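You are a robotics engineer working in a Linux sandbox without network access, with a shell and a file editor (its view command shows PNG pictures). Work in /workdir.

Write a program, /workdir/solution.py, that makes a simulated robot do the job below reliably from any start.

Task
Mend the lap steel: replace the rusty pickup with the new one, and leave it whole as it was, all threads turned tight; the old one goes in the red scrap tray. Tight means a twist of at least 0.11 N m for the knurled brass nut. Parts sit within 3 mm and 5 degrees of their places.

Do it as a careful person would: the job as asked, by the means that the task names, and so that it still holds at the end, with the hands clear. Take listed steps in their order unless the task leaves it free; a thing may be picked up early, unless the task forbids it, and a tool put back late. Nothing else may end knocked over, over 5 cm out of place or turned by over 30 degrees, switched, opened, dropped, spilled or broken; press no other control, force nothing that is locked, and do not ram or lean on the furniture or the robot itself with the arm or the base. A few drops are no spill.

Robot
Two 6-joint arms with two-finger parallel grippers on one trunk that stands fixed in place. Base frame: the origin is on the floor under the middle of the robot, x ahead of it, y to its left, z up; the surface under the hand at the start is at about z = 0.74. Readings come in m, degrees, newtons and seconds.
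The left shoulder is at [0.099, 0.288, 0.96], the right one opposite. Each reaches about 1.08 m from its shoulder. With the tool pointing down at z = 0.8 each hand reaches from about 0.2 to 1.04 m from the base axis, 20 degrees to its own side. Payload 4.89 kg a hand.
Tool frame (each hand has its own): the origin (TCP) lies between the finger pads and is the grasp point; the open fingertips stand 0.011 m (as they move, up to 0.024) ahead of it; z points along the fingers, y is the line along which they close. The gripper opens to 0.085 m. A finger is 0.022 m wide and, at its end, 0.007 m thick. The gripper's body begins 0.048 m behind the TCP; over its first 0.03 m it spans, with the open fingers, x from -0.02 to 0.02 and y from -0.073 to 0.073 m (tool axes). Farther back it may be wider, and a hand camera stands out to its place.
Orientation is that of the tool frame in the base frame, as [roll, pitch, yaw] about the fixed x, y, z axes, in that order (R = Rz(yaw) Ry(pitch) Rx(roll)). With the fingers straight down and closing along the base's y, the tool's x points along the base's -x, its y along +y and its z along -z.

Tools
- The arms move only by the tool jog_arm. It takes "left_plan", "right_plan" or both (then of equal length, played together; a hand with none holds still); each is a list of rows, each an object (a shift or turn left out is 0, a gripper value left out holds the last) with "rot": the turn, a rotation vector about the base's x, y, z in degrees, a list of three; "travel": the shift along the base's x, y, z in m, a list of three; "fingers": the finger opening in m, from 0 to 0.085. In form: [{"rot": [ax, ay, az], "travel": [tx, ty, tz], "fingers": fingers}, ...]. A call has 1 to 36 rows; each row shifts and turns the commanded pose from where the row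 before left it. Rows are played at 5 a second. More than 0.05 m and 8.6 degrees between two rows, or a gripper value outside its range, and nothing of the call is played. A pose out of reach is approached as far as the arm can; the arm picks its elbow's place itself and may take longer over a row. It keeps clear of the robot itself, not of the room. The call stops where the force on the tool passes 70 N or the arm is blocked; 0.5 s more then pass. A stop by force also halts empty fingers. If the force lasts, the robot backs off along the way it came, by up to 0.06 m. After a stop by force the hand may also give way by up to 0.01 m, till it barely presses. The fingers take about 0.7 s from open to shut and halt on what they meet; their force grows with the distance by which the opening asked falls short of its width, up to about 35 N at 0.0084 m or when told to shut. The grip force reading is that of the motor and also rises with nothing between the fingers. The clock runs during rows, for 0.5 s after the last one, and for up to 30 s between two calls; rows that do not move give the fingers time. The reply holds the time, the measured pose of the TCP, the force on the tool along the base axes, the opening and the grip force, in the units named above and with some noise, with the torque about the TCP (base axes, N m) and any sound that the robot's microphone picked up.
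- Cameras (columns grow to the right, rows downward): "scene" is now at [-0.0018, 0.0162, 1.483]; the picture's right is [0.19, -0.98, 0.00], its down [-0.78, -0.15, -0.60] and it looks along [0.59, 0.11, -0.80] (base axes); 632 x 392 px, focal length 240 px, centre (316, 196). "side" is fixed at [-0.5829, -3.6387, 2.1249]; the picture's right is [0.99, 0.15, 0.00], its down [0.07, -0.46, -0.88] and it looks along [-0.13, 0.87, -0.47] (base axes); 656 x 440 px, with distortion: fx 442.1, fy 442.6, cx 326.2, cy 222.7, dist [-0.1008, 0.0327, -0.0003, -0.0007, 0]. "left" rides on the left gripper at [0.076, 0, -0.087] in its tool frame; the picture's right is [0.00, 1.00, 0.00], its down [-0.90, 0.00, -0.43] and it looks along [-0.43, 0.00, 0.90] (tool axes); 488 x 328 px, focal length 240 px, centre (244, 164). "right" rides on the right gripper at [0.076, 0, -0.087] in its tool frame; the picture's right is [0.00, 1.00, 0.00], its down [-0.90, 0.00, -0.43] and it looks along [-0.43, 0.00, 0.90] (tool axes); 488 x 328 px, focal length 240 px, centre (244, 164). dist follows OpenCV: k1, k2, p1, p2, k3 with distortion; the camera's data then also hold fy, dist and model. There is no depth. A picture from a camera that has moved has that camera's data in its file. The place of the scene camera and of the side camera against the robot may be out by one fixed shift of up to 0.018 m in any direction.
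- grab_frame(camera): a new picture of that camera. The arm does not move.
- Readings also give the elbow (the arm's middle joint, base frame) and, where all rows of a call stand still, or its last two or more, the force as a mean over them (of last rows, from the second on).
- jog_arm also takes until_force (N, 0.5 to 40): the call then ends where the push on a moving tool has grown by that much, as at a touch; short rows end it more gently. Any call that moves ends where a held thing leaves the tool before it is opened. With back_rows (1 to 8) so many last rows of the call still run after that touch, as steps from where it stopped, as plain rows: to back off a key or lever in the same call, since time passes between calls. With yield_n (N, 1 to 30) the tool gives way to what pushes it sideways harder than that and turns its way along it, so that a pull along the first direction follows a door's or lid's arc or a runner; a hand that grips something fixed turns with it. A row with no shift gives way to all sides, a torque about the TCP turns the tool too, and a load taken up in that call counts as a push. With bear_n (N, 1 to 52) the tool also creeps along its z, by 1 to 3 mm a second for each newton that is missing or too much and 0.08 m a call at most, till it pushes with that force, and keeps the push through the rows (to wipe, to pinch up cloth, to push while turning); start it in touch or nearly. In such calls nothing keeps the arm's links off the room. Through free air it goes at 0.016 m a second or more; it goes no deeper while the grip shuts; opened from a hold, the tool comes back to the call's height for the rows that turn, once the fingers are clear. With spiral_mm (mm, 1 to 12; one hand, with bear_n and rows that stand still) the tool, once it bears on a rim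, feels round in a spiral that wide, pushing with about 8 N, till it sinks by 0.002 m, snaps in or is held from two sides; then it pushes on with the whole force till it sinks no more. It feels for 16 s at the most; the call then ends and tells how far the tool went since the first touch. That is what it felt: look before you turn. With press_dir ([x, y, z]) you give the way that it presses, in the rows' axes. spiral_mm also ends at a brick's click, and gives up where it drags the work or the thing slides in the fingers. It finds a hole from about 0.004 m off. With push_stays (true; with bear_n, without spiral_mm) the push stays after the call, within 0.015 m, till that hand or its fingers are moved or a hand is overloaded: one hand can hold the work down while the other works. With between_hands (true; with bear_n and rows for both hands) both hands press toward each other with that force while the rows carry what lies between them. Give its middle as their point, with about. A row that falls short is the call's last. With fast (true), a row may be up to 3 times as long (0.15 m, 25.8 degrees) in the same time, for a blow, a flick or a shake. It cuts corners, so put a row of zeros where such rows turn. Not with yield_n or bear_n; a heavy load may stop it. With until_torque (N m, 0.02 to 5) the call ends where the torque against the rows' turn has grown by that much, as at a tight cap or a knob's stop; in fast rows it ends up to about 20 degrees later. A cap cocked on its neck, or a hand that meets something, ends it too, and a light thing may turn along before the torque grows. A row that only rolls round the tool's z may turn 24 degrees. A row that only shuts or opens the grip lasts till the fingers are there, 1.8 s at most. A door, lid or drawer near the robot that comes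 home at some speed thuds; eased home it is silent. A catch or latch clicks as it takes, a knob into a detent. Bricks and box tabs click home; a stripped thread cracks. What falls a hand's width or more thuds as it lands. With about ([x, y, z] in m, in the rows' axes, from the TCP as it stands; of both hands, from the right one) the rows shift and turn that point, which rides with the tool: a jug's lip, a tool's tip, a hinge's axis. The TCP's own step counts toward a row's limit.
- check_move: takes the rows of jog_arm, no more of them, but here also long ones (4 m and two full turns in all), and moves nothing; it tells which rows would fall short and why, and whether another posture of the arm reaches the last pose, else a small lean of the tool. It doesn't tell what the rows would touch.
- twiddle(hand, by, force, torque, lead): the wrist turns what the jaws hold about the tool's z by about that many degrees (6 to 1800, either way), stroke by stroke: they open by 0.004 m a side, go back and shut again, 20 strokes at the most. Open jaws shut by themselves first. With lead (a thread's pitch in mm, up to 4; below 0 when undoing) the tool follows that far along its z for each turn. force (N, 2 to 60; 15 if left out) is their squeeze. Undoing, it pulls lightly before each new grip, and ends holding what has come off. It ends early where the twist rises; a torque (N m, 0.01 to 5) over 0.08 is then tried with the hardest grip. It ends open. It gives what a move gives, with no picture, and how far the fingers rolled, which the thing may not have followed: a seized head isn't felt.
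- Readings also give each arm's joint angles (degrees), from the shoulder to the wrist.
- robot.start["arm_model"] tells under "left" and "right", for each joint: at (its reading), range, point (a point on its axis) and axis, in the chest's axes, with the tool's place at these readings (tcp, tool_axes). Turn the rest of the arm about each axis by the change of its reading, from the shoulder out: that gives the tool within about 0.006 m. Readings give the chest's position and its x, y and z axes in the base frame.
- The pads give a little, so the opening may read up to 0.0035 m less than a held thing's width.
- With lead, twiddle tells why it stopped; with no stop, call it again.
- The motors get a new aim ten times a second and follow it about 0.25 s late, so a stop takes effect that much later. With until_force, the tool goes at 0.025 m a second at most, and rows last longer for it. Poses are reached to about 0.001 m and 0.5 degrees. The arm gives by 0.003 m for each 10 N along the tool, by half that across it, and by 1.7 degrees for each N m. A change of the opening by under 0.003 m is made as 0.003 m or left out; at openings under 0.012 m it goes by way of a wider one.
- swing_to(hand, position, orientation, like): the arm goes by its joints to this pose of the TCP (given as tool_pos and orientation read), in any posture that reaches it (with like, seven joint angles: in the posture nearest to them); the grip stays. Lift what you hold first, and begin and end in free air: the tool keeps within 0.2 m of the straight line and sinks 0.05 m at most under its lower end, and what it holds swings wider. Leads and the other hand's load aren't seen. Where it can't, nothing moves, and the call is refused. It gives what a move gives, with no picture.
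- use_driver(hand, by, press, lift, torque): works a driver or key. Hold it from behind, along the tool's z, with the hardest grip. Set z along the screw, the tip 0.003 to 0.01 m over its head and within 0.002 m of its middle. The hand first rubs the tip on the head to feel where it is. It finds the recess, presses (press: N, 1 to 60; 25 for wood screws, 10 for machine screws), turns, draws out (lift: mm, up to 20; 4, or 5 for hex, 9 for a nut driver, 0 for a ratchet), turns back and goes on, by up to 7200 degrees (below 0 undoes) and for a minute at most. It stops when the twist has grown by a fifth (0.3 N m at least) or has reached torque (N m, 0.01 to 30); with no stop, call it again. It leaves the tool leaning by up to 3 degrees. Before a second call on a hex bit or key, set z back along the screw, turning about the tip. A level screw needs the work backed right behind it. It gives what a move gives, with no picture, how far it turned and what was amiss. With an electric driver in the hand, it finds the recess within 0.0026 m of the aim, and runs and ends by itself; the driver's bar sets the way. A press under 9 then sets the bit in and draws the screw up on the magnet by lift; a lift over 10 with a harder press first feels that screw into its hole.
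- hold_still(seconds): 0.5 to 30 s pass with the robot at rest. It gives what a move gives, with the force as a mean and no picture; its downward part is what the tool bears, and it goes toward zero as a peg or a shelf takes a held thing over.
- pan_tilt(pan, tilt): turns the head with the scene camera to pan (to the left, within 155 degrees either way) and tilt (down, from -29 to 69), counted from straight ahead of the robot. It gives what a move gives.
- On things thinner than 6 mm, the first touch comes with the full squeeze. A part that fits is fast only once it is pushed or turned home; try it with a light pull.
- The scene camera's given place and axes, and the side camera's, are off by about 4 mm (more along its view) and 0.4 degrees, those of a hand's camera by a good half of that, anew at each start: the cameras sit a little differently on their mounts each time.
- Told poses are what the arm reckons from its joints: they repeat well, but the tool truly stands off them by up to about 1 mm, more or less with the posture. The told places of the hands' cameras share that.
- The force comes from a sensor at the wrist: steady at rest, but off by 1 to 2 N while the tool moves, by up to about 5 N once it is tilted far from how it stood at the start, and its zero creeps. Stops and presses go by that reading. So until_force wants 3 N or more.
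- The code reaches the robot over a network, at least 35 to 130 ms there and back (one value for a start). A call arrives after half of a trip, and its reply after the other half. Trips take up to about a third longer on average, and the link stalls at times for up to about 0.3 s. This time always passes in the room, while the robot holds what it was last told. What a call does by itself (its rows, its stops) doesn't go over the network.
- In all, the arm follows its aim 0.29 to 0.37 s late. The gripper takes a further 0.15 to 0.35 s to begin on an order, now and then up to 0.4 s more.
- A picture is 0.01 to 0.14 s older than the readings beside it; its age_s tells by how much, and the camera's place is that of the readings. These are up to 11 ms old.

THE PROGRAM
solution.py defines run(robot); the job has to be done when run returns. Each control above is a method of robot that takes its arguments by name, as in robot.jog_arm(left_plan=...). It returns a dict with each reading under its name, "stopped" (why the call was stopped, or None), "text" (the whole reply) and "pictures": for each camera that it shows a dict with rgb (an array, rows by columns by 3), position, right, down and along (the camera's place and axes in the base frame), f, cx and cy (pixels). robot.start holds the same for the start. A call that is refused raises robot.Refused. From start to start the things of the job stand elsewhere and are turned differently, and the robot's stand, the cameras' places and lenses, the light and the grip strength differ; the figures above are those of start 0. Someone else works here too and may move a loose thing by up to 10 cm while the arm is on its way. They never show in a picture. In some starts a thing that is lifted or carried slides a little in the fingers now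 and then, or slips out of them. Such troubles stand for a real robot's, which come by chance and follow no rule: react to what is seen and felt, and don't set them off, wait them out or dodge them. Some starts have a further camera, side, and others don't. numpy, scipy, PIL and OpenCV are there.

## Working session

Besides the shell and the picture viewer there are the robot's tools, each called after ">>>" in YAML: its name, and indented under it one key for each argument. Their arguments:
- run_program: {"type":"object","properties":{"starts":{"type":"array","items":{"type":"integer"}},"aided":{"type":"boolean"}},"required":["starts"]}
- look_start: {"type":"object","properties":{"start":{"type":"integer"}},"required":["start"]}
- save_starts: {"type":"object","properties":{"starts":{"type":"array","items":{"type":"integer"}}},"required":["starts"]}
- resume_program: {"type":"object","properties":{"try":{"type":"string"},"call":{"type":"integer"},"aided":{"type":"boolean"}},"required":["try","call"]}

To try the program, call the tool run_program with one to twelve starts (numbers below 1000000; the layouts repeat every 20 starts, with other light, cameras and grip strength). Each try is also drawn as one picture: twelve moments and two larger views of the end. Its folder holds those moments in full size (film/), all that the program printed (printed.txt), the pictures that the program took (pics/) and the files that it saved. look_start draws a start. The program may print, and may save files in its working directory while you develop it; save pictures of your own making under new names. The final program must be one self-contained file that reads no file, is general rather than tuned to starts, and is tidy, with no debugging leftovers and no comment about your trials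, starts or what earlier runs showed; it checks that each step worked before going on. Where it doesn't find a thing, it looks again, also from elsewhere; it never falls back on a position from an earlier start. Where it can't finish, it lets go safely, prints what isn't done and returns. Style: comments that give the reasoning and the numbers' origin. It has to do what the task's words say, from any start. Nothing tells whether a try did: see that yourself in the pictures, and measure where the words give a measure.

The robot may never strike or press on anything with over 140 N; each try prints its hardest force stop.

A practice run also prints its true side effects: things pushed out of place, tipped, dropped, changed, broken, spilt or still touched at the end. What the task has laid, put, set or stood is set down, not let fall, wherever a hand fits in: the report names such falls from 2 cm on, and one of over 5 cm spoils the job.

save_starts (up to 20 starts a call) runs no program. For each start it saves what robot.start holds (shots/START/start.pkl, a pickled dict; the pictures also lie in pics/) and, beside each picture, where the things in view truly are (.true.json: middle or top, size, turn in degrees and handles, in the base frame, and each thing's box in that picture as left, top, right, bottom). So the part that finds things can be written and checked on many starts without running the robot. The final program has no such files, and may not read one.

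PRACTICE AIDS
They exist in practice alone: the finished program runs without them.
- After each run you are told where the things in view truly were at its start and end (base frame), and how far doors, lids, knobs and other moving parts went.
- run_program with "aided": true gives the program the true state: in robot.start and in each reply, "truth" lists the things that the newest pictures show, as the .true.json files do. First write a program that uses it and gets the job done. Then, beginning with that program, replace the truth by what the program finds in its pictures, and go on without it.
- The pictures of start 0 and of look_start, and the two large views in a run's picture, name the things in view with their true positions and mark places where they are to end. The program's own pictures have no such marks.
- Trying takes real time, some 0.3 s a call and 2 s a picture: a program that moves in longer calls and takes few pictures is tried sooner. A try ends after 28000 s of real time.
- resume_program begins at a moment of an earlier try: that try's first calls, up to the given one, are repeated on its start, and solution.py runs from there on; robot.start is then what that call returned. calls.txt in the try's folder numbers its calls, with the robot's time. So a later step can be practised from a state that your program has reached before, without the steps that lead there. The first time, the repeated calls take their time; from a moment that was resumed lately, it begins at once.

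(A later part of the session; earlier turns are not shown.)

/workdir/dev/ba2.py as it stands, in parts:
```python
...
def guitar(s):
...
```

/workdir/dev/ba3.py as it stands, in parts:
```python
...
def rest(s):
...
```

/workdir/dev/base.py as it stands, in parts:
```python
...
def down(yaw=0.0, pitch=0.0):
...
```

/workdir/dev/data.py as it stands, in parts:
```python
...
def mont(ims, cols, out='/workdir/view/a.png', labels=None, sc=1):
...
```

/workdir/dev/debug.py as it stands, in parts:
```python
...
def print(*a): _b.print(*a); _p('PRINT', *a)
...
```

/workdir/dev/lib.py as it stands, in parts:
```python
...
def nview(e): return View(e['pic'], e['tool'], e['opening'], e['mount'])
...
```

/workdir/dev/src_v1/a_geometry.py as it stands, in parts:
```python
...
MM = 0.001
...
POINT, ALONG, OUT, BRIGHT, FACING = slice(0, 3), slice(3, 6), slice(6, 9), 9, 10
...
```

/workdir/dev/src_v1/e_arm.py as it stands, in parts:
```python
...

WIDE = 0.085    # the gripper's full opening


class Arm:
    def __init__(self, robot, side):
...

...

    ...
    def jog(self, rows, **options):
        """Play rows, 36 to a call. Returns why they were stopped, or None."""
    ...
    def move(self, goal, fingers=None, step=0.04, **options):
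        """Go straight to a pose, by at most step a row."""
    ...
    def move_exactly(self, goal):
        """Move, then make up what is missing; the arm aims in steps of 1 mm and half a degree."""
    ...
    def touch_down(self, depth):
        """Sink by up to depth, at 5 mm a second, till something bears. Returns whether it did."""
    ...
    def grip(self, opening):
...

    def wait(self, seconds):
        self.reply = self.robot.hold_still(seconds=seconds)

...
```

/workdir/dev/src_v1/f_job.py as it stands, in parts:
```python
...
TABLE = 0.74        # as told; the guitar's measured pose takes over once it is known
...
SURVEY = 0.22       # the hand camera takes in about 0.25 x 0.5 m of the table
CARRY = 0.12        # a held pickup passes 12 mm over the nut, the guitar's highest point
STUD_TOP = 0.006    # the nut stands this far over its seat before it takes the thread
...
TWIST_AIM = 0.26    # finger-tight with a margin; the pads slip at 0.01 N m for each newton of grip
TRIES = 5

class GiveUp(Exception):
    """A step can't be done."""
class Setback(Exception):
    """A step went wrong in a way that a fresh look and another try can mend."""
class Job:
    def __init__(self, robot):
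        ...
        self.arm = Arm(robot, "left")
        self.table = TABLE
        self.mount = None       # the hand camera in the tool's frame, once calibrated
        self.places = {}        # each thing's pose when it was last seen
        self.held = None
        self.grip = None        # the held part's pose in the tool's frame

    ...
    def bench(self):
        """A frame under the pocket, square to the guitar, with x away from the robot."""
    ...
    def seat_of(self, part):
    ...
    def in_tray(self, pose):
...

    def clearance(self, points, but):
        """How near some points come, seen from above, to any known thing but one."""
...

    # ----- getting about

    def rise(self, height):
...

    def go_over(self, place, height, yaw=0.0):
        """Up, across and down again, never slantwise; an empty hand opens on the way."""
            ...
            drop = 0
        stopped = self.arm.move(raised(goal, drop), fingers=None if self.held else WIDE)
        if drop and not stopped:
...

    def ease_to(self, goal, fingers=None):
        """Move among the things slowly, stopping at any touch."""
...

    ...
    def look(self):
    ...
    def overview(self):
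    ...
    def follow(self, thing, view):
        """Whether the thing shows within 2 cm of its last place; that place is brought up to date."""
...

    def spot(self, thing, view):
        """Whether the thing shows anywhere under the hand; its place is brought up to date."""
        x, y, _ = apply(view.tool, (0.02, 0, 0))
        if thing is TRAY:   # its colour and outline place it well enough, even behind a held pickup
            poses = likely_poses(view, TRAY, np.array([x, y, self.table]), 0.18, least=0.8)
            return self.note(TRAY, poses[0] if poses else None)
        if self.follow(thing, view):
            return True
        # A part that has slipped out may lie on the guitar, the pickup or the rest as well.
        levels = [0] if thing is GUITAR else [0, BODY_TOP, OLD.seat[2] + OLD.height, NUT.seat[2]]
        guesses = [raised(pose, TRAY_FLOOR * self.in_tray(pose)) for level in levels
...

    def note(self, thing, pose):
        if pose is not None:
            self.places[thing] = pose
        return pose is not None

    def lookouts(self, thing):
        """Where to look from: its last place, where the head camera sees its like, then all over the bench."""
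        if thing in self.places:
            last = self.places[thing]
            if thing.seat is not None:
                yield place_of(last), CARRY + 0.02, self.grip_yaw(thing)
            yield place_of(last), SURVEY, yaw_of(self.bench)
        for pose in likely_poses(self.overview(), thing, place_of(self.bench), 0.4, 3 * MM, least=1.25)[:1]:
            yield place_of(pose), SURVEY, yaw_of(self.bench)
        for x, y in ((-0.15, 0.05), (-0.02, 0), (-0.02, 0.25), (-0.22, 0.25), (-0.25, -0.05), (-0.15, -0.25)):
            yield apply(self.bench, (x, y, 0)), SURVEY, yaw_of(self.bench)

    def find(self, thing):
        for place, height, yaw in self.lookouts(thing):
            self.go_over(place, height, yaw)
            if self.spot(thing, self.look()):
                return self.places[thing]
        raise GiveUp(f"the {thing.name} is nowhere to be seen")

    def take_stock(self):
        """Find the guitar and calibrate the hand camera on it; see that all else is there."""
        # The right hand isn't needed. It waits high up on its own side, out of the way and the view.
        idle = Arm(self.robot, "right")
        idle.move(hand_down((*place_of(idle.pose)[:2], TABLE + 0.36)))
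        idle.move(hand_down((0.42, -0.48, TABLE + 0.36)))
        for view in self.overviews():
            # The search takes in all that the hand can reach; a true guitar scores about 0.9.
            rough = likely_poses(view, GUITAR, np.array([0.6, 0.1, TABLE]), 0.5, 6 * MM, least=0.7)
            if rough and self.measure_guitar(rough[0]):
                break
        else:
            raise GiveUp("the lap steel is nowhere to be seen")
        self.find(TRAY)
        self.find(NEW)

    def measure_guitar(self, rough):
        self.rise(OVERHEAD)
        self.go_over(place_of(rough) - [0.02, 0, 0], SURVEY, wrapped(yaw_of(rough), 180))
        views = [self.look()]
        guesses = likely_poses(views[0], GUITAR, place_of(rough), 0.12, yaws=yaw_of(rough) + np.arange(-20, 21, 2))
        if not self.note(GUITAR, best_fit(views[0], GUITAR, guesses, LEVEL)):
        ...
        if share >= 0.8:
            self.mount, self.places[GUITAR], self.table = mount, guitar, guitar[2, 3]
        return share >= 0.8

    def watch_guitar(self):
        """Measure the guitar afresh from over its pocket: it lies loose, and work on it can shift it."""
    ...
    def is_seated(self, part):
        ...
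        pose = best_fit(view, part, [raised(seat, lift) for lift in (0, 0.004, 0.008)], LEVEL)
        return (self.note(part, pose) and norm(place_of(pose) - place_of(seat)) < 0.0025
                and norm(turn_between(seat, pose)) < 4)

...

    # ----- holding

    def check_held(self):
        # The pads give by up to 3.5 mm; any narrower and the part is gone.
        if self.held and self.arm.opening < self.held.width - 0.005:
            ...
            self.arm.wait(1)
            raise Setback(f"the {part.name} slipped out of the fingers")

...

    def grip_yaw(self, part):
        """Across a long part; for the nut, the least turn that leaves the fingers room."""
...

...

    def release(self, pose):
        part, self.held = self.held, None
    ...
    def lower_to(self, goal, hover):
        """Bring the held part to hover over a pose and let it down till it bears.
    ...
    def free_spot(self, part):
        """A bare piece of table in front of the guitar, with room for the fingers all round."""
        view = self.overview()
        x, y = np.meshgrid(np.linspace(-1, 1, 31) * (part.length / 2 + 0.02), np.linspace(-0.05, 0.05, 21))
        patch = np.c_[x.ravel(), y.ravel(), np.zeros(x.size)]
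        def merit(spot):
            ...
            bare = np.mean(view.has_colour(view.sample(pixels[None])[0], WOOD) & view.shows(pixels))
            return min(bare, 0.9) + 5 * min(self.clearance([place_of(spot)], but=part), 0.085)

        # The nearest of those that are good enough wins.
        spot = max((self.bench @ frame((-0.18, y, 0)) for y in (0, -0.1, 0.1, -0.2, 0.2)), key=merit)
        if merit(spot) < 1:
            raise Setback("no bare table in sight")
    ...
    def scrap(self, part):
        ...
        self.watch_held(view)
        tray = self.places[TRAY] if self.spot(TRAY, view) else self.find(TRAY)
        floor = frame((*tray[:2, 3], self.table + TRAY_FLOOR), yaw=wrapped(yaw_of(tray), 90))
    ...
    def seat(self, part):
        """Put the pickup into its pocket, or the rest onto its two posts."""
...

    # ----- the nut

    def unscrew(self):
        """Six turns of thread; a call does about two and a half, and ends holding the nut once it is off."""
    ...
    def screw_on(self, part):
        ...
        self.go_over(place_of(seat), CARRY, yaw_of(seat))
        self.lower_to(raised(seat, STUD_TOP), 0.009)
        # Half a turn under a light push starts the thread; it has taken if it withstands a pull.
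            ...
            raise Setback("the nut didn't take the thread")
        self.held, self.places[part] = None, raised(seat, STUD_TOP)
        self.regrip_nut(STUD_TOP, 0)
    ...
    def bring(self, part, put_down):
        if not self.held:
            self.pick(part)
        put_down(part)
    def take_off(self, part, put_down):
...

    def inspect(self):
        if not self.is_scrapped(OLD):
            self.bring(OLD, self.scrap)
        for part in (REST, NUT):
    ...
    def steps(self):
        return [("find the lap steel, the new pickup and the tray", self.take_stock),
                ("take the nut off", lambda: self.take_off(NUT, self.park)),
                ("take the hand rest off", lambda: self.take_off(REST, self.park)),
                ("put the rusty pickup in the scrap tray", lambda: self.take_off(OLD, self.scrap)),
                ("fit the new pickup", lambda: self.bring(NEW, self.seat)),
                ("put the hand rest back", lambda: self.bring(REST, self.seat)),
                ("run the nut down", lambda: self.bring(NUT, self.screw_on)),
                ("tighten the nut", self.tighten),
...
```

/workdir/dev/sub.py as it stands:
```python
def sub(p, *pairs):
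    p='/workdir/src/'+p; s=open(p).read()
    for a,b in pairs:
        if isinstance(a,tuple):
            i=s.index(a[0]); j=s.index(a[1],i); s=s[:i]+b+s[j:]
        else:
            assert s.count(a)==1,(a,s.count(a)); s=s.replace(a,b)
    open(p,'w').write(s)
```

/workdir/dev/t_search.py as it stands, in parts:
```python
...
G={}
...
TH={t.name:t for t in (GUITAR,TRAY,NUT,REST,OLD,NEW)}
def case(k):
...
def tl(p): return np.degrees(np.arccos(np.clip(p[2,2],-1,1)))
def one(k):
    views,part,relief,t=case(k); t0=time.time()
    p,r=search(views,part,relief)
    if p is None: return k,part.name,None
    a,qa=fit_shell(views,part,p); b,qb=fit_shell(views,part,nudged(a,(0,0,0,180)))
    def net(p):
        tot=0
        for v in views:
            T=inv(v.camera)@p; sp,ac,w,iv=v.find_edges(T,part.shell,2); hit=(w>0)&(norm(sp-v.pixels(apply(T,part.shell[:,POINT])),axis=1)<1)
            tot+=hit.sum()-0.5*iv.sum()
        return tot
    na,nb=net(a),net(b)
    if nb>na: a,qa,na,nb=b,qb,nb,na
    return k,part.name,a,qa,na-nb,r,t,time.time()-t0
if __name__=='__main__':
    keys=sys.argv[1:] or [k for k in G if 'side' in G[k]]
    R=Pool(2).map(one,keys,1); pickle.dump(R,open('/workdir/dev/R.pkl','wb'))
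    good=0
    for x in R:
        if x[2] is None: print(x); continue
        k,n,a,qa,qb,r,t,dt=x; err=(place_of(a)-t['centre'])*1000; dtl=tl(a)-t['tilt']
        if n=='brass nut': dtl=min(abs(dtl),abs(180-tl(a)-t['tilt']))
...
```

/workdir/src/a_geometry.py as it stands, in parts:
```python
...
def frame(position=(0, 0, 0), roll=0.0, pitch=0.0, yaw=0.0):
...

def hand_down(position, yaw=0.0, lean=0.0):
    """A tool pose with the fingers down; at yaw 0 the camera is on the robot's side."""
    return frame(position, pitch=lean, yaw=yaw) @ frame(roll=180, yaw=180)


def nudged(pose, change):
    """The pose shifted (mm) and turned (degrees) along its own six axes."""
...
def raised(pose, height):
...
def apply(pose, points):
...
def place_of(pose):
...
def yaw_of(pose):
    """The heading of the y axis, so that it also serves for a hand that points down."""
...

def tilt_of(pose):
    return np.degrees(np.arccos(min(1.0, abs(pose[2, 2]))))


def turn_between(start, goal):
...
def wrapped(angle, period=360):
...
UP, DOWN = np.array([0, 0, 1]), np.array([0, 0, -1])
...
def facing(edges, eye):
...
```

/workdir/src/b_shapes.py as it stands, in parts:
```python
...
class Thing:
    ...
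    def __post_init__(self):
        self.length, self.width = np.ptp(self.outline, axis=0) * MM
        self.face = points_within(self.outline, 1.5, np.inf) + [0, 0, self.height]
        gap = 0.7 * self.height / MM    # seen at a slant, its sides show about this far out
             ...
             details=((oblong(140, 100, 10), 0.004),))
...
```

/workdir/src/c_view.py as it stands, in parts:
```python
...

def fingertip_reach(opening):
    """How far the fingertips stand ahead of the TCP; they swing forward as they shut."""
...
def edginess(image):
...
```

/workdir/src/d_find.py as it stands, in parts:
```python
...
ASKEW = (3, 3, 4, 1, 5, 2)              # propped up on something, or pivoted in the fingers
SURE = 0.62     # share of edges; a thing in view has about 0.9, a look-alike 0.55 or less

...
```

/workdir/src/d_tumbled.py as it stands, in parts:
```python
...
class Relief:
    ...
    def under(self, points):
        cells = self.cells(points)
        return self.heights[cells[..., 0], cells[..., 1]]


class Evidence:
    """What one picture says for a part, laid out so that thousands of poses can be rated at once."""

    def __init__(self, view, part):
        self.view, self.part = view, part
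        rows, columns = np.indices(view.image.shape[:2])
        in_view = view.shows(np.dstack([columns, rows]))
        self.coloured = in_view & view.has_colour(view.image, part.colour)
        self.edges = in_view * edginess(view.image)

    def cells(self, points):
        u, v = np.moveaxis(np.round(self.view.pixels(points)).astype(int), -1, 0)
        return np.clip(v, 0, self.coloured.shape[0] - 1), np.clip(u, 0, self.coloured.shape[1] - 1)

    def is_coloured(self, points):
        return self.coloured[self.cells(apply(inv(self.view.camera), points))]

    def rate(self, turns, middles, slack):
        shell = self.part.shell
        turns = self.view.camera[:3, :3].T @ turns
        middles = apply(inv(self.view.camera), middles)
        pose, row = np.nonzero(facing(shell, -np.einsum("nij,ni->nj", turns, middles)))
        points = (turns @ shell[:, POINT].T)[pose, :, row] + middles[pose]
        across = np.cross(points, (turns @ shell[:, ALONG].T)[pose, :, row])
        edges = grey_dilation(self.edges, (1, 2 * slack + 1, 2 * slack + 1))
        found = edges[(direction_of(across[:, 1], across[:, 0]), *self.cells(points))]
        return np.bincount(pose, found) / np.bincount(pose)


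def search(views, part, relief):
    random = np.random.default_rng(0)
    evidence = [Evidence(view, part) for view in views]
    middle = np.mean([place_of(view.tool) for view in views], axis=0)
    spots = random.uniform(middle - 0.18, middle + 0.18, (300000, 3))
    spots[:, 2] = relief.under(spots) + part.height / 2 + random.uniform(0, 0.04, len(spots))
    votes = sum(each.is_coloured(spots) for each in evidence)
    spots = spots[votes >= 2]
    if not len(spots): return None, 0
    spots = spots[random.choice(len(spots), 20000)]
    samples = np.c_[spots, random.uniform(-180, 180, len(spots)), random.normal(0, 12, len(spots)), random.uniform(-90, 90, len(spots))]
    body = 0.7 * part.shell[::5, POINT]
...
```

```bash
cd /workdir/dev && cat > e1.py <<'E'
from sub import sub
s=open('../src/d_tumbled.py').read()
s=s[:s.index('class Evidence')]+'''class Evidence:
    """What one picture says for a part, laid out so that thousands of poses can be rated at once."""

    def __init__(self, view, part):
        self.view, self.shell = view, part.shell
        rows, columns = np.indices(view.image.shape[:2])
        in_view = view.shows(np.dstack([columns, rows]))
        self.coloured = in_view & view.has_colour(view.image, part.colour)
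        self.edges = in_view * edginess(view.image)

    def cells(self, points):
        u, v = np.moveaxis(np.round(self.view.pixels(points)).astype(int), -1, 0)
        return np.clip(v, 0, self.coloured.shape[0] - 1), np.clip(u, 0, self.coloured.shape[1] - 1)

    def is_coloured(self, points):
        return self.coloured[self.cells(apply(inv(self.view.camera), points))]

    def rate(self, turns, middles, slack):
        """For each pose, how well the picture's edges run along the part's, give or take slack pixels."""
        turns = self.view.camera[:3, :3].T @ turns
        middles = apply(inv(self.view.camera), middles)
        pose, row = np.nonzero(facing(self.shell, -np.einsum("nij,ni->nj", turns, middles)))
        points = (turns @ self.shell[:, POINT].T)[pose, :, row] + middles[pose]
        across = np.cross(points, (turns @ self.shell[:, ALONG].T)[pose, :, row])
        edges = grey_dilation(self.edges, (1, 2 * slack + 1, 2 * slack + 1))
        found = edges[(direction_of(across[:, 1], across[:, 0]), *self.cells(points))]
        return np.bincount(pose, found, len(turns)) / np.maximum(np.bincount(pose, None, len(turns)), 30)


def roughly_where(views, part, relief):
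    """The pose of the part's middle that suits some pictures best, any way up; None if its colour is nowhere.

    Poses are strewn wherever two pictures show its colour. The best ones breed,
    with smaller changes and less slack in each round.
    """
    random = np.random.default_rng(0)
    evidence = [Evidence(view, part) for view in views]
    spots = np.mean([place_of(view.tool) for view in views], axis=0) + random.uniform(-0.18, 0.18, (300000, 3))
    spots[:, 2] = relief.under(spots) + part.height / 2 + random.uniform(0, 0.04, len(spots))
    spots = spots[sum(each.is_coloured(spots) for each in evidence) >= 2]
    if not len(spots):
        return None
    # Rows of x, y, z, roll, pitch, yaw. Leaning from the table onto the guitar gives a pitch of up to 30 degrees.
    poses = np.c_[random.choice(spots, 20000), random.uniform(-1, 1, (20000, 3)) ** [1, 3, 1] * [180, 35, 90]]
    levers = np.array([part.width / 3, part.length / 2, part.length / 2])
    for slack in (4, 3, 3, 2, 2, 1, 1, 1, 0, 0):
        turns = Rotation.from_euler("xyz", poses[:, 3:], degrees=True).as_matrix()
        inside = 0.7 * part.shell[::5, POINT] @ turns.transpose(0, 2, 1) + poses[:, None, :3]
        rating = np.mean([each.rate(turns, poses[:, :3], slack) + 0.3 * each.is_coloured(inside).mean(1)
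                          for each in evidence], axis=0) - relief.buries(inside)
        best = poses[np.argsort(-rating)[:60]]
        poses = np.repeat(best, 50, axis=0)
        steps = (slack + 0.5) * MM * np.r_[1, 1, 1, np.degrees(1 / levers)]
        poses += random.normal(0, steps, poses.shape) * (random.random(poses.shape) < 0.5)
        poses[:, 3] += 180 * (random.random(len(poses)) < 0.2)
    return frame(best[0, :3], *best[0, 3:])


def search(views, part, relief, top):
    """The pose of the middle of a part that may lie any way up, or None. top is where its top faced last."""
    rough = roughly_where(views, part, relief)
    if rough is None:
        return None

    def weigh(guess):
        change, shares = refine(lambda x: [(view, inv(view.camera) @ nudged(guess, x), part.shell) for view in views],
                                (3, 3, 3, 8, 4, 4))
        pose = nudged(guess, change)
        counts = facing(part.shell, apply(inv(pose), [place_of(view.camera) for view in views])).sum(1)
        # Each edge found speaks for a pose and each one missing against it. Where that can't tell
        # top from bottom, as with the nut, the way that it faced last decides.
        merit = counts @ (2 * np.array(shares) - 1) + 15 * pose[:3, 2] @ top
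        merit -= 1000 * relief.buries(apply(raised(pose, 0.002), 0.9 * part.shell[:, POINT]))
        return (pose if np.mean(shares) >= 0.7 else None), merit, pose, np.mean(shares)

    # Turned over, a part may have its middle or its top face where the rough pose has them.
    overturned = [nudged(rough, (0, 0, shift, 180)) for shift in (0, 0.8 * part.height / MM)]
    return best_of(weigh(guess) for guess in (rough, *overturned))


'''
s=s.replace('''        return self.heights[cells[..., 0], cells[..., 1]]
''','''        return self.heights[cells[..., 0], cells[..., 1]]

    def buries(self, points):
        """The share of the points that would lie inside something."""
        return np.mean(points[..., 2] < self.under(points), axis=-1)
''')
open('../src/d_tumbled.py','w').write(s)
s=open('t_search.py').read()
s=s[:s.index('def one')]+'''def one(k):
    views,part,relief,t=case(k); t0=time.time()
    _,m,a,q=search(views,part,relief,UP*(part is NUT))
    col=lambda a: np.mean([Evidence(v,part).is_coloured(apply(a,0.7*part.shell[:,POINT])).mean() for v in views])
    rat=lambda a: np.mean([Evidence(v,part).rate(a[None,:3,:3],a[None,:3,3],0)[0] for v in views])
    c=relief.cells(apply(a,part.shell[:,POINT]*1.2)); cv2.fillConvexPoly(relief.heights,cv2.convexHull(c[:,::-1].copy()),1.5)
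    f=search(views,part,relief,UP*0)
    return k,part.name,a,q,col(a),rat(a),t,(f and (f[3],col(f[2]),rat(f[2]),*(place_of(f[2])-t['centre'])))
if __name__=='__main__':
    keys=sys.argv[1:] or [k for k in G if 'side' in G[k]]
    R=Pool(2).map(one,keys,1); pickle.dump(R,open('/workdir/dev/R.pkl','wb'))
    for x in R:
        k,n,a,qa,col,r,t,f=x; err=(place_of(a)-t['centre'])*1000; dtl=tl(a)-t['tilt']
        if n=='brass nut': dtl=min(abs(dtl),abs(180-tl(a)-t['tilt']))
        if not(norm(err)<2.5 and abs(dtl)<8 and qa>0.75): print(k,n,err.round(1),f'tilt {tl(a):.0f}/{t["tilt"]} q {qa:.2f} col {col:.2f} r {r:.2f}')
    for n in TH:
        X=[x for x in R if x[1]==n]
        if X:
            print(n,'true min q,col,rat',np.sort([x[3:6] for x in X],0)[:3].T.ravel())
            for x in sorted([x for x in X if x[7]],key=lambda x:-x[7][0])[:5]: print('   false',x[0],np.array(x[7]))
'''
open('t_search.py','w').write(s)
E
python e1.py; export OMP_NUM_THREADS=1 OPENBLAS_NUM_THREADS=1 && timeout 570 python t_search.py 2>&1 | tail -50
```

```text
13.4 hand rest [0.7 0.4 4.5] tilt 173/0 q 0.70 col 1.00 r 0.45
14.7 new pickup [ 2.7  2.7 -0.6] tilt 76/90 q 0.90 col 1.00 r 0.68
3.9 hand rest [ 1.   1.6 -1.8] tilt 83/90 q 0.85 col 0.96 r 0.52
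6.2 brass nut [ 3.6  3.1 -1.3] tilt 80/90 q 0.55 col 0.82 r 0.08
brass nut true min q,col,rat [0.55 0.85 0.87 0.82 0.84 0.95 0.08 0.33 0.34]
   false 6.2 [ 0.57  0.75  0.15 -0.01 -0.    0.03]
   false 8.2 [ 0.56  0.17  0.13 -0.02  0.    0.04]
   false 8.1 [ 0.52  0.48  0.15 -0.02  0.    0.05]
   false 7.5 [ 0.51  0.19  0.21 -0.02  0.    0.05]
   false 12.4 [ 0.51  0.32  0.21 -0.02  0.    0.04]
hand rest true min q,col,rat [0.7  0.79 0.84 0.76 0.96 0.99 0.43 0.45 0.46]
   false 13.7 [ 0.66  0.63  0.31  0.03 -0.05  0.03]
   false 6.4 [ 0.65  0.63  0.32  0.03 -0.05  0.03]
   false 2.11 [ 0.63  0.8   0.25  0.11 -0.01  0.07]
   false 13.4 [ 0.63  0.77  0.22  0.14 -0.02  0.07]
   false 0.7 [ 0.63  0.57  0.14  0.18 -0.04  0.04]
rusty pickup true min q,col,rat [0.85 0.92 0.96 0.95 0.99 1.   0.43 0.46 0.5 ]
   false 6.9 [ 0.33  0.14  0.14 -0.03  0.    0.05]
new pickup true min q,col,rat [0.85 0.86 0.89 0.99 1.   1.   0.53 0.54 0.55]
   false 3.14 [ 0.79  1.    0.4   0.16 -0.02 -0.04]
   false 2.14 [ 0.79  1.    0.44  0.17 -0.04 -0.04]
   false 3.17 [ 0.75  1.    0.42  0.16 -0.02 -0.04]
   false 0.9 [ 0.74  1.    0.35  0.15 -0.06 -0.04]
   false 8.9 [0.63 0.84 0.28 0.11 0.   0.04]
```

```bash
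cd /workdir/dev && cat > v.py <<'E'
from t_search import *
ims=[]
for k,t in (('2.8','survey'),('6.2','side'),('11.8','mid'),('3.14','side')):
    k=k if k!='2.8' else '2.7'
    e=G[k][t]; v=nview(e); g=e['places']['lap steel']; sc=2
    im=cv2.resize((255*(np.clip(v.image,0,255)/255)**.7).astype('u1'),None,fx=sc,fy=sc,interpolation=cv2.INTER_CUBIC)
    for o,h in ((GUITAR.outline,.036),*GUITAR.details):
        U=v.pixels(apply(inv(v.camera)@g,np.c_[o*MM,np.full(len(o),h)]))
        cv2.polylines(im,[np.clip(((U+.5)*sc-.5)*8,-1e5,1e5).astype('i4')],True,(255,0,0),1,cv2.LINE_AA,3)
    ims.append(im[:460,150:850])
mont(ims,2)
E
python v.py
```

```text
(no output)
```

View /workdir/view/a.png

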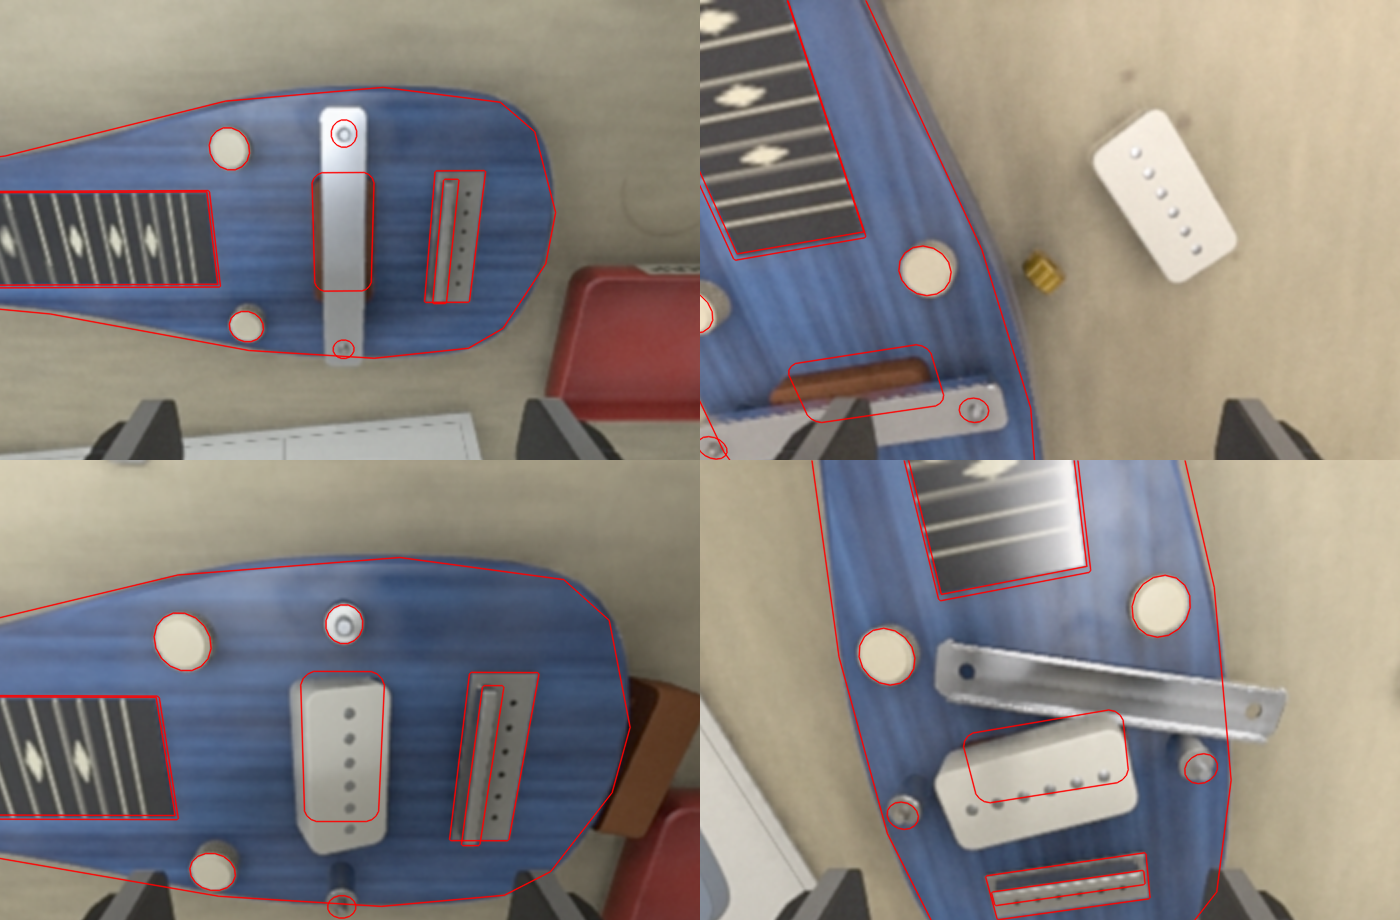

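```bash
cd /workdir/dev && cat > e1.py <<'E'
from sub import sub
sub('a_geometry.py',
('''def hand_down(position, yaw=0.0, lean=0.0):
    """A tool pose with the fingers down; at yaw 0 the camera is on the robot's side."""
    return frame(position, pitch=lean, yaw=yaw) @ frame(roll=180, yaw=180)
''','''def hand_down(position, yaw=0.0, lean=0.0, roll=0.0):
    """A tool pose with the fingers down. At yaw 0 the camera is on the robot's side; a lean raises it."""
    return frame(position, roll, lean, yaw) @ frame(roll=180, yaw=180)
'''),
('''def tilt_of(pose):
    return np.degrees(np.arccos(min(1.0, abs(pose[2, 2]))))
''','''def heading_of(pose):
    """The heading of the x axis: that of a long part, however it has rolled."""
    return np.degrees(np.arctan2(pose[1, 0], pose[0, 0]))


def tilt_of(pose):
    return np.degrees(np.arccos(np.clip(pose[2, 2], -1, 1)))
'''))
s=open('../src/d_tumbled.py').read()
s=s.replace('def roughly_where(views, part, relief)','def roughly_where(evidence, part, relief)').replace('''    evidence = [Evidence(view, part) for view in views]
    spots = np.mean([place_of(view.tool) for view in views], axis=0) + random''','''    spots = place_of(evidence[0].view.tool) + random''')
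s=s[:s.index('def search')]+'''def search(views, part, relief, top):
    """Find a part that may lie any way up in pictures from several sides; top is where its top faced last.

    Returns its pose and the share of its edges that bear it out.
    """
    evidence = [Evidence(view, part) for view in views]
    rough = roughly_where(evidence, part, relief)
    # A drawing on the leaflet can have a pickup's outline and colour, but that colour goes on all round it.
    if rough is None or np.mean([each.is_coloured(apply(rough, 1.5 * part.shell[:, POINT])) for each in evidence]) > 0.85:
        return None, 0

    def fitted(guess):
        change, shares = refine(lambda x: [(view, inv(view.camera) @ nudged(guess, x), part.shell) for view in views],
                                TUMBLED)
        return nudged(guess, change), np.array(shares)

    def merit(middle, shares):
        # Each edge found speaks for a pose and each one missing against it. Where that can't tell
        # top from bottom, as with the nut, the way that it faced last decides.
        counts = facing(part.shell, apply(inv(middle), [place_of(view.camera) for view in views])).sum(1)
        buried = relief.buries(apply(raised(middle, 0.002), 0.9 * part.shell[:, POINT]))
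        return counts @ (2 * shares - 1) + 10 * middle[:3, 2] @ top - 1000 * buried

    # Turned over, a part may have its middle or its top face where the rough pose has them.
    guesses = [rough, *(nudged(rough, (0, 0, shift, 180)) for shift in (0, 0.8 * part.height / MM))]
    middle, shares = max(map(fitted, guesses), key=lambda result: merit(*result))
    return middle @ inv(part.middle), shares.mean()


@dataclass
class Grasp:
    tool: np.ndarray
    opening: float
    depth: float    # how far the fingertips get down the part's sides
    plain: bool     # across its middle, as it is held for fitting


def best_grasp(part, pose, relief):
    """The way to take a part from above that gets the fingers farthest down beside it."""
    middle = pose @ part.middle
    points = apply(middle, part.shell[:, POINT])
    is_round = not part.period and abs(pose[2, 2]) > 0.9
    turns = (0, 30, -30, 60, -60, 90) if is_round else (0, 90)
    choices = []
    for turn, shift, gap in product(turns, np.linspace(-0.3, 0.3, 7) * part.length, (0.007, 0.003)):
        hand = frame(place_of(middle), yaw=turn if is_round else wrapped(heading_of(pose) + turn, 180))
        hand = hand @ frame((shift, 0, 0))
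        local = apply(inv(hand), points)
        between = local[abs(local[:, 0]) < 0.012]       # a finger is 22 mm wide ...
        (_, left, bottom), (_, right, top) = between.min(0), between.max(0)
        opening = right - left + 2 * gap
        along, out = np.mgrid[-0.013:0.0131:0.002, 0.002:gap + 0.0091:0.002].reshape(2, -1)     # ... and 7 mm thick
        ground = relief.under(apply(hand, np.r_[np.c_[along, left - out, 0 * out], np.c_[along, right + out, 0 * out]]))
        tips = max(ground.max() - hand[2, 3], bottom, top - 0.02) + 0.0025
        place = apply(hand, (0, (left + right) / 2, tips + fingertip_reach(right - left)))
        grasp = Grasp(hand_down(place, yaw_of(hand)), opening, top - tips, abs(shift) < MM and (is_round or not turn))
        # 7 mm of depth is enough. Beyond that, the plainest grasp with the widest gap wins.
        merit = min(grasp.depth, 0.007) + 0.1 * (grasp.depth + gap - abs(shift)) - abs(turn) * 1e-5
        if opening <= WIDE:
            choices.append((grasp, merit))
    return best_of(choices)[0]


'''
open('../src/d_tumbled.py','w').write(s)
sub('d_find.py',('SURE = 0.62','TUMBLED = (3, 3, 3, 8, 4, 4)            # any way up, and seen from several sides\nSURE = 0.62'))
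sub('b_shapes.py',('''        self.face = points''','''        self.middle = frame((0, 0, self.height / 2))
        self.face = points'''))
sub('e_arm.py',('WIDE = 0.085    # the gripper\'s full opening\n\n\n',''))
sub('c_view.py',('def fingertip_reach','WIDE = 0.085    # the gripper\'s full opening\n\n\ndef fingertip_reach'))
sub('f_job.py',
('TRIES = 5','TRIES = 8'),
('''        self.table = TABLE
''','''        self.helper = Arm(robot, "right")
        self.table = TABLE
'''),
('''        self.held = None
        self.grip''','''        self.mounted = {OLD, REST, NUT}     # the parts that sit on the guitar
        self.astray = set()     # parts that may no longer lie upright
        self.held = None
        self.grip'''),
(('    def clearance','    # ----- getting about'),'''    def relief(self, but):
        return Relief(self.table, {thing: pose for thing, pose in self.places.items() if thing is not but})

'''),
('''fingers=None if self.held else WIDE)''','''**({"step": 0.02} if self.held else {"fingers": WIDE}))'''),
(('    def spot(','    def note('),'''    def spot(self, thing, view):
        """Whether the guitar or the tray shows anywhere under the hand; its place is brought up to date."""
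        under = np.array([*apply(view.tool, (0.02, 0, 0))[:2], self.table])
        if thing is TRAY:   # its colour and outline place it well enough, even behind a held pickup
            poses = likely_poses(view, TRAY, under, 0.18, least=0.8)
            return self.note(TRAY, poses[0] if poses else None)
        return (self.follow(thing, view)
                or self.note(thing, best_fit(view, thing, likely_poses(view, thing, under, 0.18), LYING)))

'''),
(('    def lookouts(','    def take_stock('),'''    def lookouts(self, thing):
        """Where to look: at its last place, where the head camera sees its like, then all over the bench."""
        if thing in self.places:
            yield place_of(self.places[thing])
        for pose in likely_poses(self.overview(), thing, place_of(self.bench), 0.4, 3 * MM, least=1.25)[:1]:
            yield place_of(pose)
        for x, y in ((-0.16, 0), (0, 0), (0, 0.16), (-0.16, 0.16), (-0.16, -0.16), (0, -0.16),
                     (-0.28, 0), (-0.16, 0.3), (0, 0.3), (-0.16, -0.3)):
            yield apply(self.bench, (x, y, 0))

    def find_tray(self):
        for place in self.lookouts(TRAY):
            self.go_over(place, SURVEY, yaw_of(self.bench))
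            if self.spot(TRAY, self.look()):
                return self.places[TRAY]
        raise GiveUp("the scrap tray is nowhere to be seen")

    def find(self, part):
        """The part's pose. One look does if it lies as it was left; else it is sought, any way up."""
        if part in self.places and part not in self.astray:
            last = self.places[part]
            self.go_over(place_of(last), CARRY + 0.02, yaw_of(self.grasp_of(part).tool))
            if self.follow(part, self.look()):
                return self.places[part]
        for place in self.lookouts(part):
            pose, share = self.look_round(part, place)
            if share > 0.35 and norm((place_of(pose) - place)[:2]) > 0.05:      # at the edge of the pictures
                pose, share = self.look_round(part, place_of(pose))
            if share > 0.7:     # a part in view has 0.8 or more
                self.places[part] = self.relief(but=part).levelled(part, pose)
                return self.places[part]
        raise GiveUp(f"the {part.name} is nowhere to be seen")

    def look_round(self, part, place):
        """Seek a part in three pictures; as the hand turns, its camera sees the place from three sides."""
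        views = []
        for yaw in (-80, 0, 80):
            self.go_over(place, SURVEY - 0.03, yaw_of(self.bench) + yaw)
            views.append(self.look())
        top = self.places[part][:3, 2] if part in self.places else UP
        return search(views, part, self.relief(but=part), top)

'''),
(('        # The right hand isn','        for view in self.overviews'),'''        self.stand_helper_aside()
'''),
('''        self.find(TRAY)
        self.find(NEW)
''','''        self.find_tray()
        self.find(NEW)
'''),
('''    def ease_to(''','''    def stand_helper_aside(self):
        """The right hand is seldom needed. It waits high up on its own side, out of the way and the view."""
        self.helper.move(hand_down((*place_of(self.helper.pose)[:2], self.table + 0.36)))
        self.helper.move(hand_down((0.42, -0.48, self.table + 0.36)))

    def ease_to('''),
('''            self.mount, self.places[GUITAR], self.table = mount, guitar, guitar[2, 3]
''','''            self.mount, self.table = mount, guitar[2, 3]
            self.note(GUITAR, guitar)
'''),
('''            self.places[thing] = pose
        return''','''            self.places[thing] = pose
            if thing is GUITAR:
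                self.places.update({part: self.seat_of(part) for part in self.mounted})
        return'''),
(('        return (self.note(part, pose) and','    # ----- holding'),'''        seated = (self.note(part, pose) and norm(place_of(pose) - place_of(seat)) < 0.0025
                  and norm(turn_between(seat, pose)) < 4)
        (self.mounted if seated else self.astray).add(part)
        return seated

    def is_scrapped(self, part):
        self.find_tray()
        return self.in_tray(self.find(part))

'''),
(('        # The pads give by up to 3.5 mm; any','            raise Setback(f"the {part.name} slipped'),'''        # The pads give by up to 3.5 mm; any narrower than that over its thinnest side and the part is gone.
        if self.held and self.arm.opening < self.held.height - 0.004:
            part, self.held = self.held, None
            self.places[part] = self.arm.pose @ self.grip       # the search begins under the hand
            self.astray.add(part)
            self.arm.wait(1)
'''),
(('    def grip_yaw(','    def release('),'''    def grasp_of(self, part):
        return best_grasp(part, self.places[part], self.relief(but=part))

    def pick(self, part):
        """Take the part upright and across its middle."""
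        grasp = self.get_ready(part)
        # Look again from just over it: it may have been moved while the hand was on its way.
        yaw = yaw_of(grasp.tool)
        self.go_over(place_of(grasp.tool), CARRY, yaw)
        self.ease_to(hand_down(place_of(self.places[part]) + [0, 0, part.hold + 0.025], yaw), grasp.opening)
        if not self.follow(part, self.look()):
            raise Setback(f"the {part.name} is no longer where it was")
        if part.period:     # a long part's yaw is known but for a half turn: keep the hand's side
            yaw += wrapped(yaw_of(self.places[part]) - yaw, 180)
        self.arm.move_exactly(hand_down(place_of(self.places[part]) + [0, 0, part.hold + 0.025], yaw))
        self.ease_to(raised(self.arm.pose, -0.025))
        if part is NUT and norm((place_of(self.arm.pose) - place_of(self.seat_of(NUT)))[:2]) < 0.003:
            self.unscrew()
        self.take_hold(part, grasp.opening)
        self.grip = inv(hand_down((0, 0, part.hold)))
        if abs(self.arm.opening - part.width + MM) > 0.0025:
            self.astray.add(part)
            raise Setback(f"the {part.name} sits askew in the fingers")

    def take_hold(self, part, opening):
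        self.arm.grip(0)
        if self.arm.opening < part.height - 0.004:
            self.arm.grip(opening)
            raise Setback(f"the fingers missed the {part.name}")
        self.held, self.grip = part, inv(self.arm.pose) @ self.places[part]
        self.mounted.discard(part)
        # Slowly at first, so that a part that binds doesn't take the guitar up with it.
        self.ease_to(raised(self.arm.pose, 0.016))

'''),
('''5 * min(self.clearance([place_of(spot)], but=part), 0.085)''','''5 * min(relief.room_round(place_of(spot)), 0.085)'''),
('''        view = self.overview()
        x, y''','''        view, relief = self.overview(), self.relief(but=part)
        x, y'''),
('''        # The nearest of those that are good enough wins.
        spot = max((self.bench @ frame((-0.18, y, 0)) for y in (0, -0.1, 0.1, -0.2, 0.2)), key=merit)
''','''        # The first of those that are good enough wins. The one straight in front is kept for the rest,
        # which is less apt to roll over in a fall when it is carried along its length.
        row = (0, -0.1, 0.1, -0.2, -0.3) if part is REST else (-0.1, 0.1, -0.2, 0, -0.3)
        spot = max((self.bench @ frame((-0.18, y, 0)) for y in row), key=merit)
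'''),
('self.spot(TRAY, view) else self.find(TRAY)','self.spot(TRAY, view) else self.find_tray()'),
('''    # ----- the nut
''','''    # ----- parts that have tumbled or lie hemmed in

    def get_ready(self, part):
        """See that the part lies upright, with room for the fingers beside its middle. Returns that grasp."""
        for _ in range(TRIES):
            if self.held:
                self.lay_out(part)
            pose, grasp = self.find(part), self.grasp_of(part)
            if tilt_of(pose) < 6 and grasp.plain and grasp.depth > 0.005:
                self.astray.discard(part)
                return grasp
            self.astray.add(part)
            if tilt_of(pose) > 160 and self.has_room(part, place_of(pose)):
                self.turn_over(part)
            elif grasp.depth > 0.002:
                self.reach_for(grasp.tool, grasp.opening)
                self.take_hold(part, grasp.opening)
            else:
                raise GiveUp(f"the fingers can't get at the {part.name}")
        raise GiveUp(f"the {part.name} won't lie upright")

    def has_room(self, part, place):
        """Whether the hand can lean over there: in front of the guitar, and 0.43 m from the wall on the left."""
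        x, y, _ = apply(inv(self.bench), place)
        return x < 0 and y < 0.12 and self.relief(but=part).room_round(place) > 0.06

    def reach_for(self, tool, opening):
        self.go_over(place_of(tool), CARRY, yaw_of(tool))
        self.ease_to(raised(tool, 0.035), opening)
        self.arm.move_exactly(raised(tool, 0.035))
        self.ease_to(raised(self.arm.pose, -0.035))

    def lay_out(self, part):
        """Put a part that is held anyhow on the bare table, tipped toward lying flat."""
        place = place_of(self.arm.pose)
        if not self.has_room(part, place):
            self.rise(CARRY + 0.02)     # it may hang lower than a part that is held level
            place = place_of(self.free_spot(part))
            self.go_over(place, CARRY + 0.02, yaw_of(self.arm.pose))
        in_hand = hand_down((0, 0, 0)) @ self.grip
        yaw = yaw_of(self.bench) - wrapped(heading_of(in_hand), 180)
        # From its side, a part falls flat once it is tipped by 32 degrees. Past 42 the gripper's
        # knuckles would come down to the table, and past a lean of -25 the camera.
        face = in_hand[:3, 2] * (1 if tilt_of(in_hand) < 115 else -1)
        roll, lean, _ = Rotation.align_vectors(UP, face)[0].as_rotvec(degrees=True)
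        self.let_down(part, place, hand_down((0, 0, 0), yaw, np.clip(lean, -25, 42), np.clip(roll, -42, 42)))

    def let_down(self, part, place, hand):
        """Turn the hand like this, set the part on the table and draw the fingers out along their length."""
        points = apply(hand @ self.grip @ part.middle, part.shell[:, POINT])
        tool = frame((*(place - points.mean(0))[:2], self.table - points[:, 2].min())) @ hand
        self.rise(0.075)
        self.arm.move(raised(tool, 0.045), step=0.01, until_force=8)
        self.check_held()
        self.arm.set_down(0.06)
        self.held, self.places[part] = None, tool @ self.grip
        self.arm.move(hand_down((*place[:2], self.table + CARRY), yaw_of(hand)))

    def turn_over(self, part):
        """Take a part that lies on its back with the hand leaning one way, and lean it the other way.

        That leaves a pickup or the nut on its side. The rest is too long for that: stood on end,
        it goes to the other hand, which does the second quarter of the turn.
        """
        middle = self.places[part] @ part.middle
        across_ends = part.length < WIDE
        span = part.length if across_ends else part.width
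        yaw = wrapped(heading_of(middle) + 90 * across_ends, 180) if part.period else yaw_of(self.bench)
        # At a lean of 20 degrees a fingertip's lower corner is 4 mm under its middle.
        tips = frame((*middle[:2, 3], self.table + 0.006), yaw=yaw) @ frame((0 if across_ends else -0.018, 0, 0))
        opening = min(span + 0.014, WIDE)
        self.reach_for(tips_at(place_of(tips), yaw, -20, span), opening)
        self.take_hold(part, opening)
        if across_ends:
            self.let_down(part, place_of(middle), hand_down((0, 0, 0), yaw_of(self.bench) + 90, 55))
        else:
            self.hand_over(part, place_of(middle))

    def hand_over(self, part, place):
        # The hands meet midway between the shoulders, just high enough for the wrists to clear the
        # table. They lean 70 degrees each, and their 22 mm pads lie 36 mm apart along the rest.
        meeting = np.array([place[0], -0.03, self.table + 0.14])
        giving = tips_at(meeting + [0, -0.003, 0.036], 90, 70, part.width) @ frame((0, 0, -0.006))
        taking = tips_at(meeting, -90, 70, part.width)
        self.go_over(meeting, 0.18, 90)
        self.arm.move_exactly(giving)
        self.check_held()
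        try:
            self.helper.move(hand_down(meeting + [0, -0.2, 0.05], -90), fingers=part.width + 0.02)
            self.helper.move_exactly(taking @ frame((0, 0, -0.04)))
            self.helper.move(taking, step=0.004, until_force=6)
            self.helper.grip(0)
            if abs(self.helper.opening - part.width) > 0.004:
                self.helper.let_go()
                raise Setback(f"the right hand missed the {part.name}")
            self.held, self.places[part] = None, frame(place)
            self.arm.let_go()
            self.arm.move(self.arm.pose @ frame((0, 0, -0.1)))
            self.go_over(apply(self.bench, (0, 0.25, 0)), SURVEY, yaw_of(self.bench))
            self.helper.move(tips_at((*meeting[:2], self.table + CARRY), -90, -20, part.width), step=0.02)
            for height in (CARRY, 0.025):
                self.helper.move(tips_at((place[0] + 0.018, place[1], self.table + height), 0, -20, part.width), step=0.02)
            self.helper.set_down(0.03)
        finally:
            self.stand_helper_aside()

    # ----- the nut
'''),
(('        self.lower_to(raised(seat, STUD_TOP), 0.009)','        self.held, self.places[part] = None, raised(seat'),'''        self.lower_to(seat, STUD_TOP + 0.009)
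        # Half a turn under a light push starts the thread; it has taken if it withstands a pull.
        self.arm.jog([{"rot": [0, 0, -20]}] * 9, bear_n=3)
        self.check_held()
        sunk = seat[2, 3] + STUD_TOP - (self.arm.pose @ self.grip)[2, 3]
        holds = self.arm.move(raised(self.arm.pose, 0.005), step=0.5 * MM, until_force=5)
        self.check_held()
        if not holds and sunk > 0.0025:     # its two faces look alike, but only one takes the thread
            self.grip = self.grip @ frame((0, 0, part.height), roll=180)
            self.astray.add(part)
            raise Setback("the nut slides down over the stud, so it is upside down")
        if not holds:
            raise Setback("the nut didn't take the thread")
'''),
(('        if not self.held:\n            self.pick(part)','    def inspect'),'''        if part in self.mounted:
            self.watch_guitar()
        if part in self.astray or not self.held:
            self.pick(part)
        put_down(part)

'''),
('self.take_off(NUT','self.bring(NUT'),('self.take_off(REST','self.bring(REST'),('self.take_off(OLD','self.bring(OLD'),
)
sub('e_arm.py',('class Arm:','''def tips_at(place, yaw, lean, opening):
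    """The tool pose that has the middle between the fingertips at a place."""
    return hand_down(place, yaw, lean) @ frame((0, 0, -fingertip_reach(opening)))


class Arm:'''),
('    def wait(','''    def let_go(self):
        """Open by 6 mm a side and draw the fingers out along their length."""
        self.grip(min(self.opening + 0.012, WIDE))
        self.move(self.pose @ frame((0, 0, -0.03)), step=0.01)

    def set_down(self, depth):
        self.touch_down(depth)
        self.let_go()

    def wait('''))
sub('d_tumbled.py',('class Evidence','''    def room_round(self, place):
        """How far it is from a place to the nearest thing, seen from above."""
        return norm(np.argwhere(self.heights > self.table + MM) - self.cells(place), axis=1).min() * MM

    def levelled(self, part, pose):
        """On even ground a part can't lie slightly tilted; take that much out of a measured pose."""
        middle = pose @ part.middle
        ground = self.under(apply(middle, 0.8 * part.shell[:, POINT]))
        if np.ptp(ground) > MM or abs(pose[2, 3] - ground[0]) > 0.003 or tilt_of(pose) > 18:
            return pose
        return frame((*middle[:2, 3], ground[0]), yaw=heading_of(pose))


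class Evidence'''))
s=open('../src/d_tumbled.py').read().replace('axis=-1)\n\n\n    def room_round','axis=-1)\n\n    def room_round'); open('../src/d_tumbled.py','w').write(s)
E
python e1.py; cd ..; ./build.sh; python -c "import scipy; print(scipy.__version__)"; python -m pyflakes solution.py 2>&1 | head
```

```text
1396 solution.py
1.16.1
python3.13: No module named pyflakes
```

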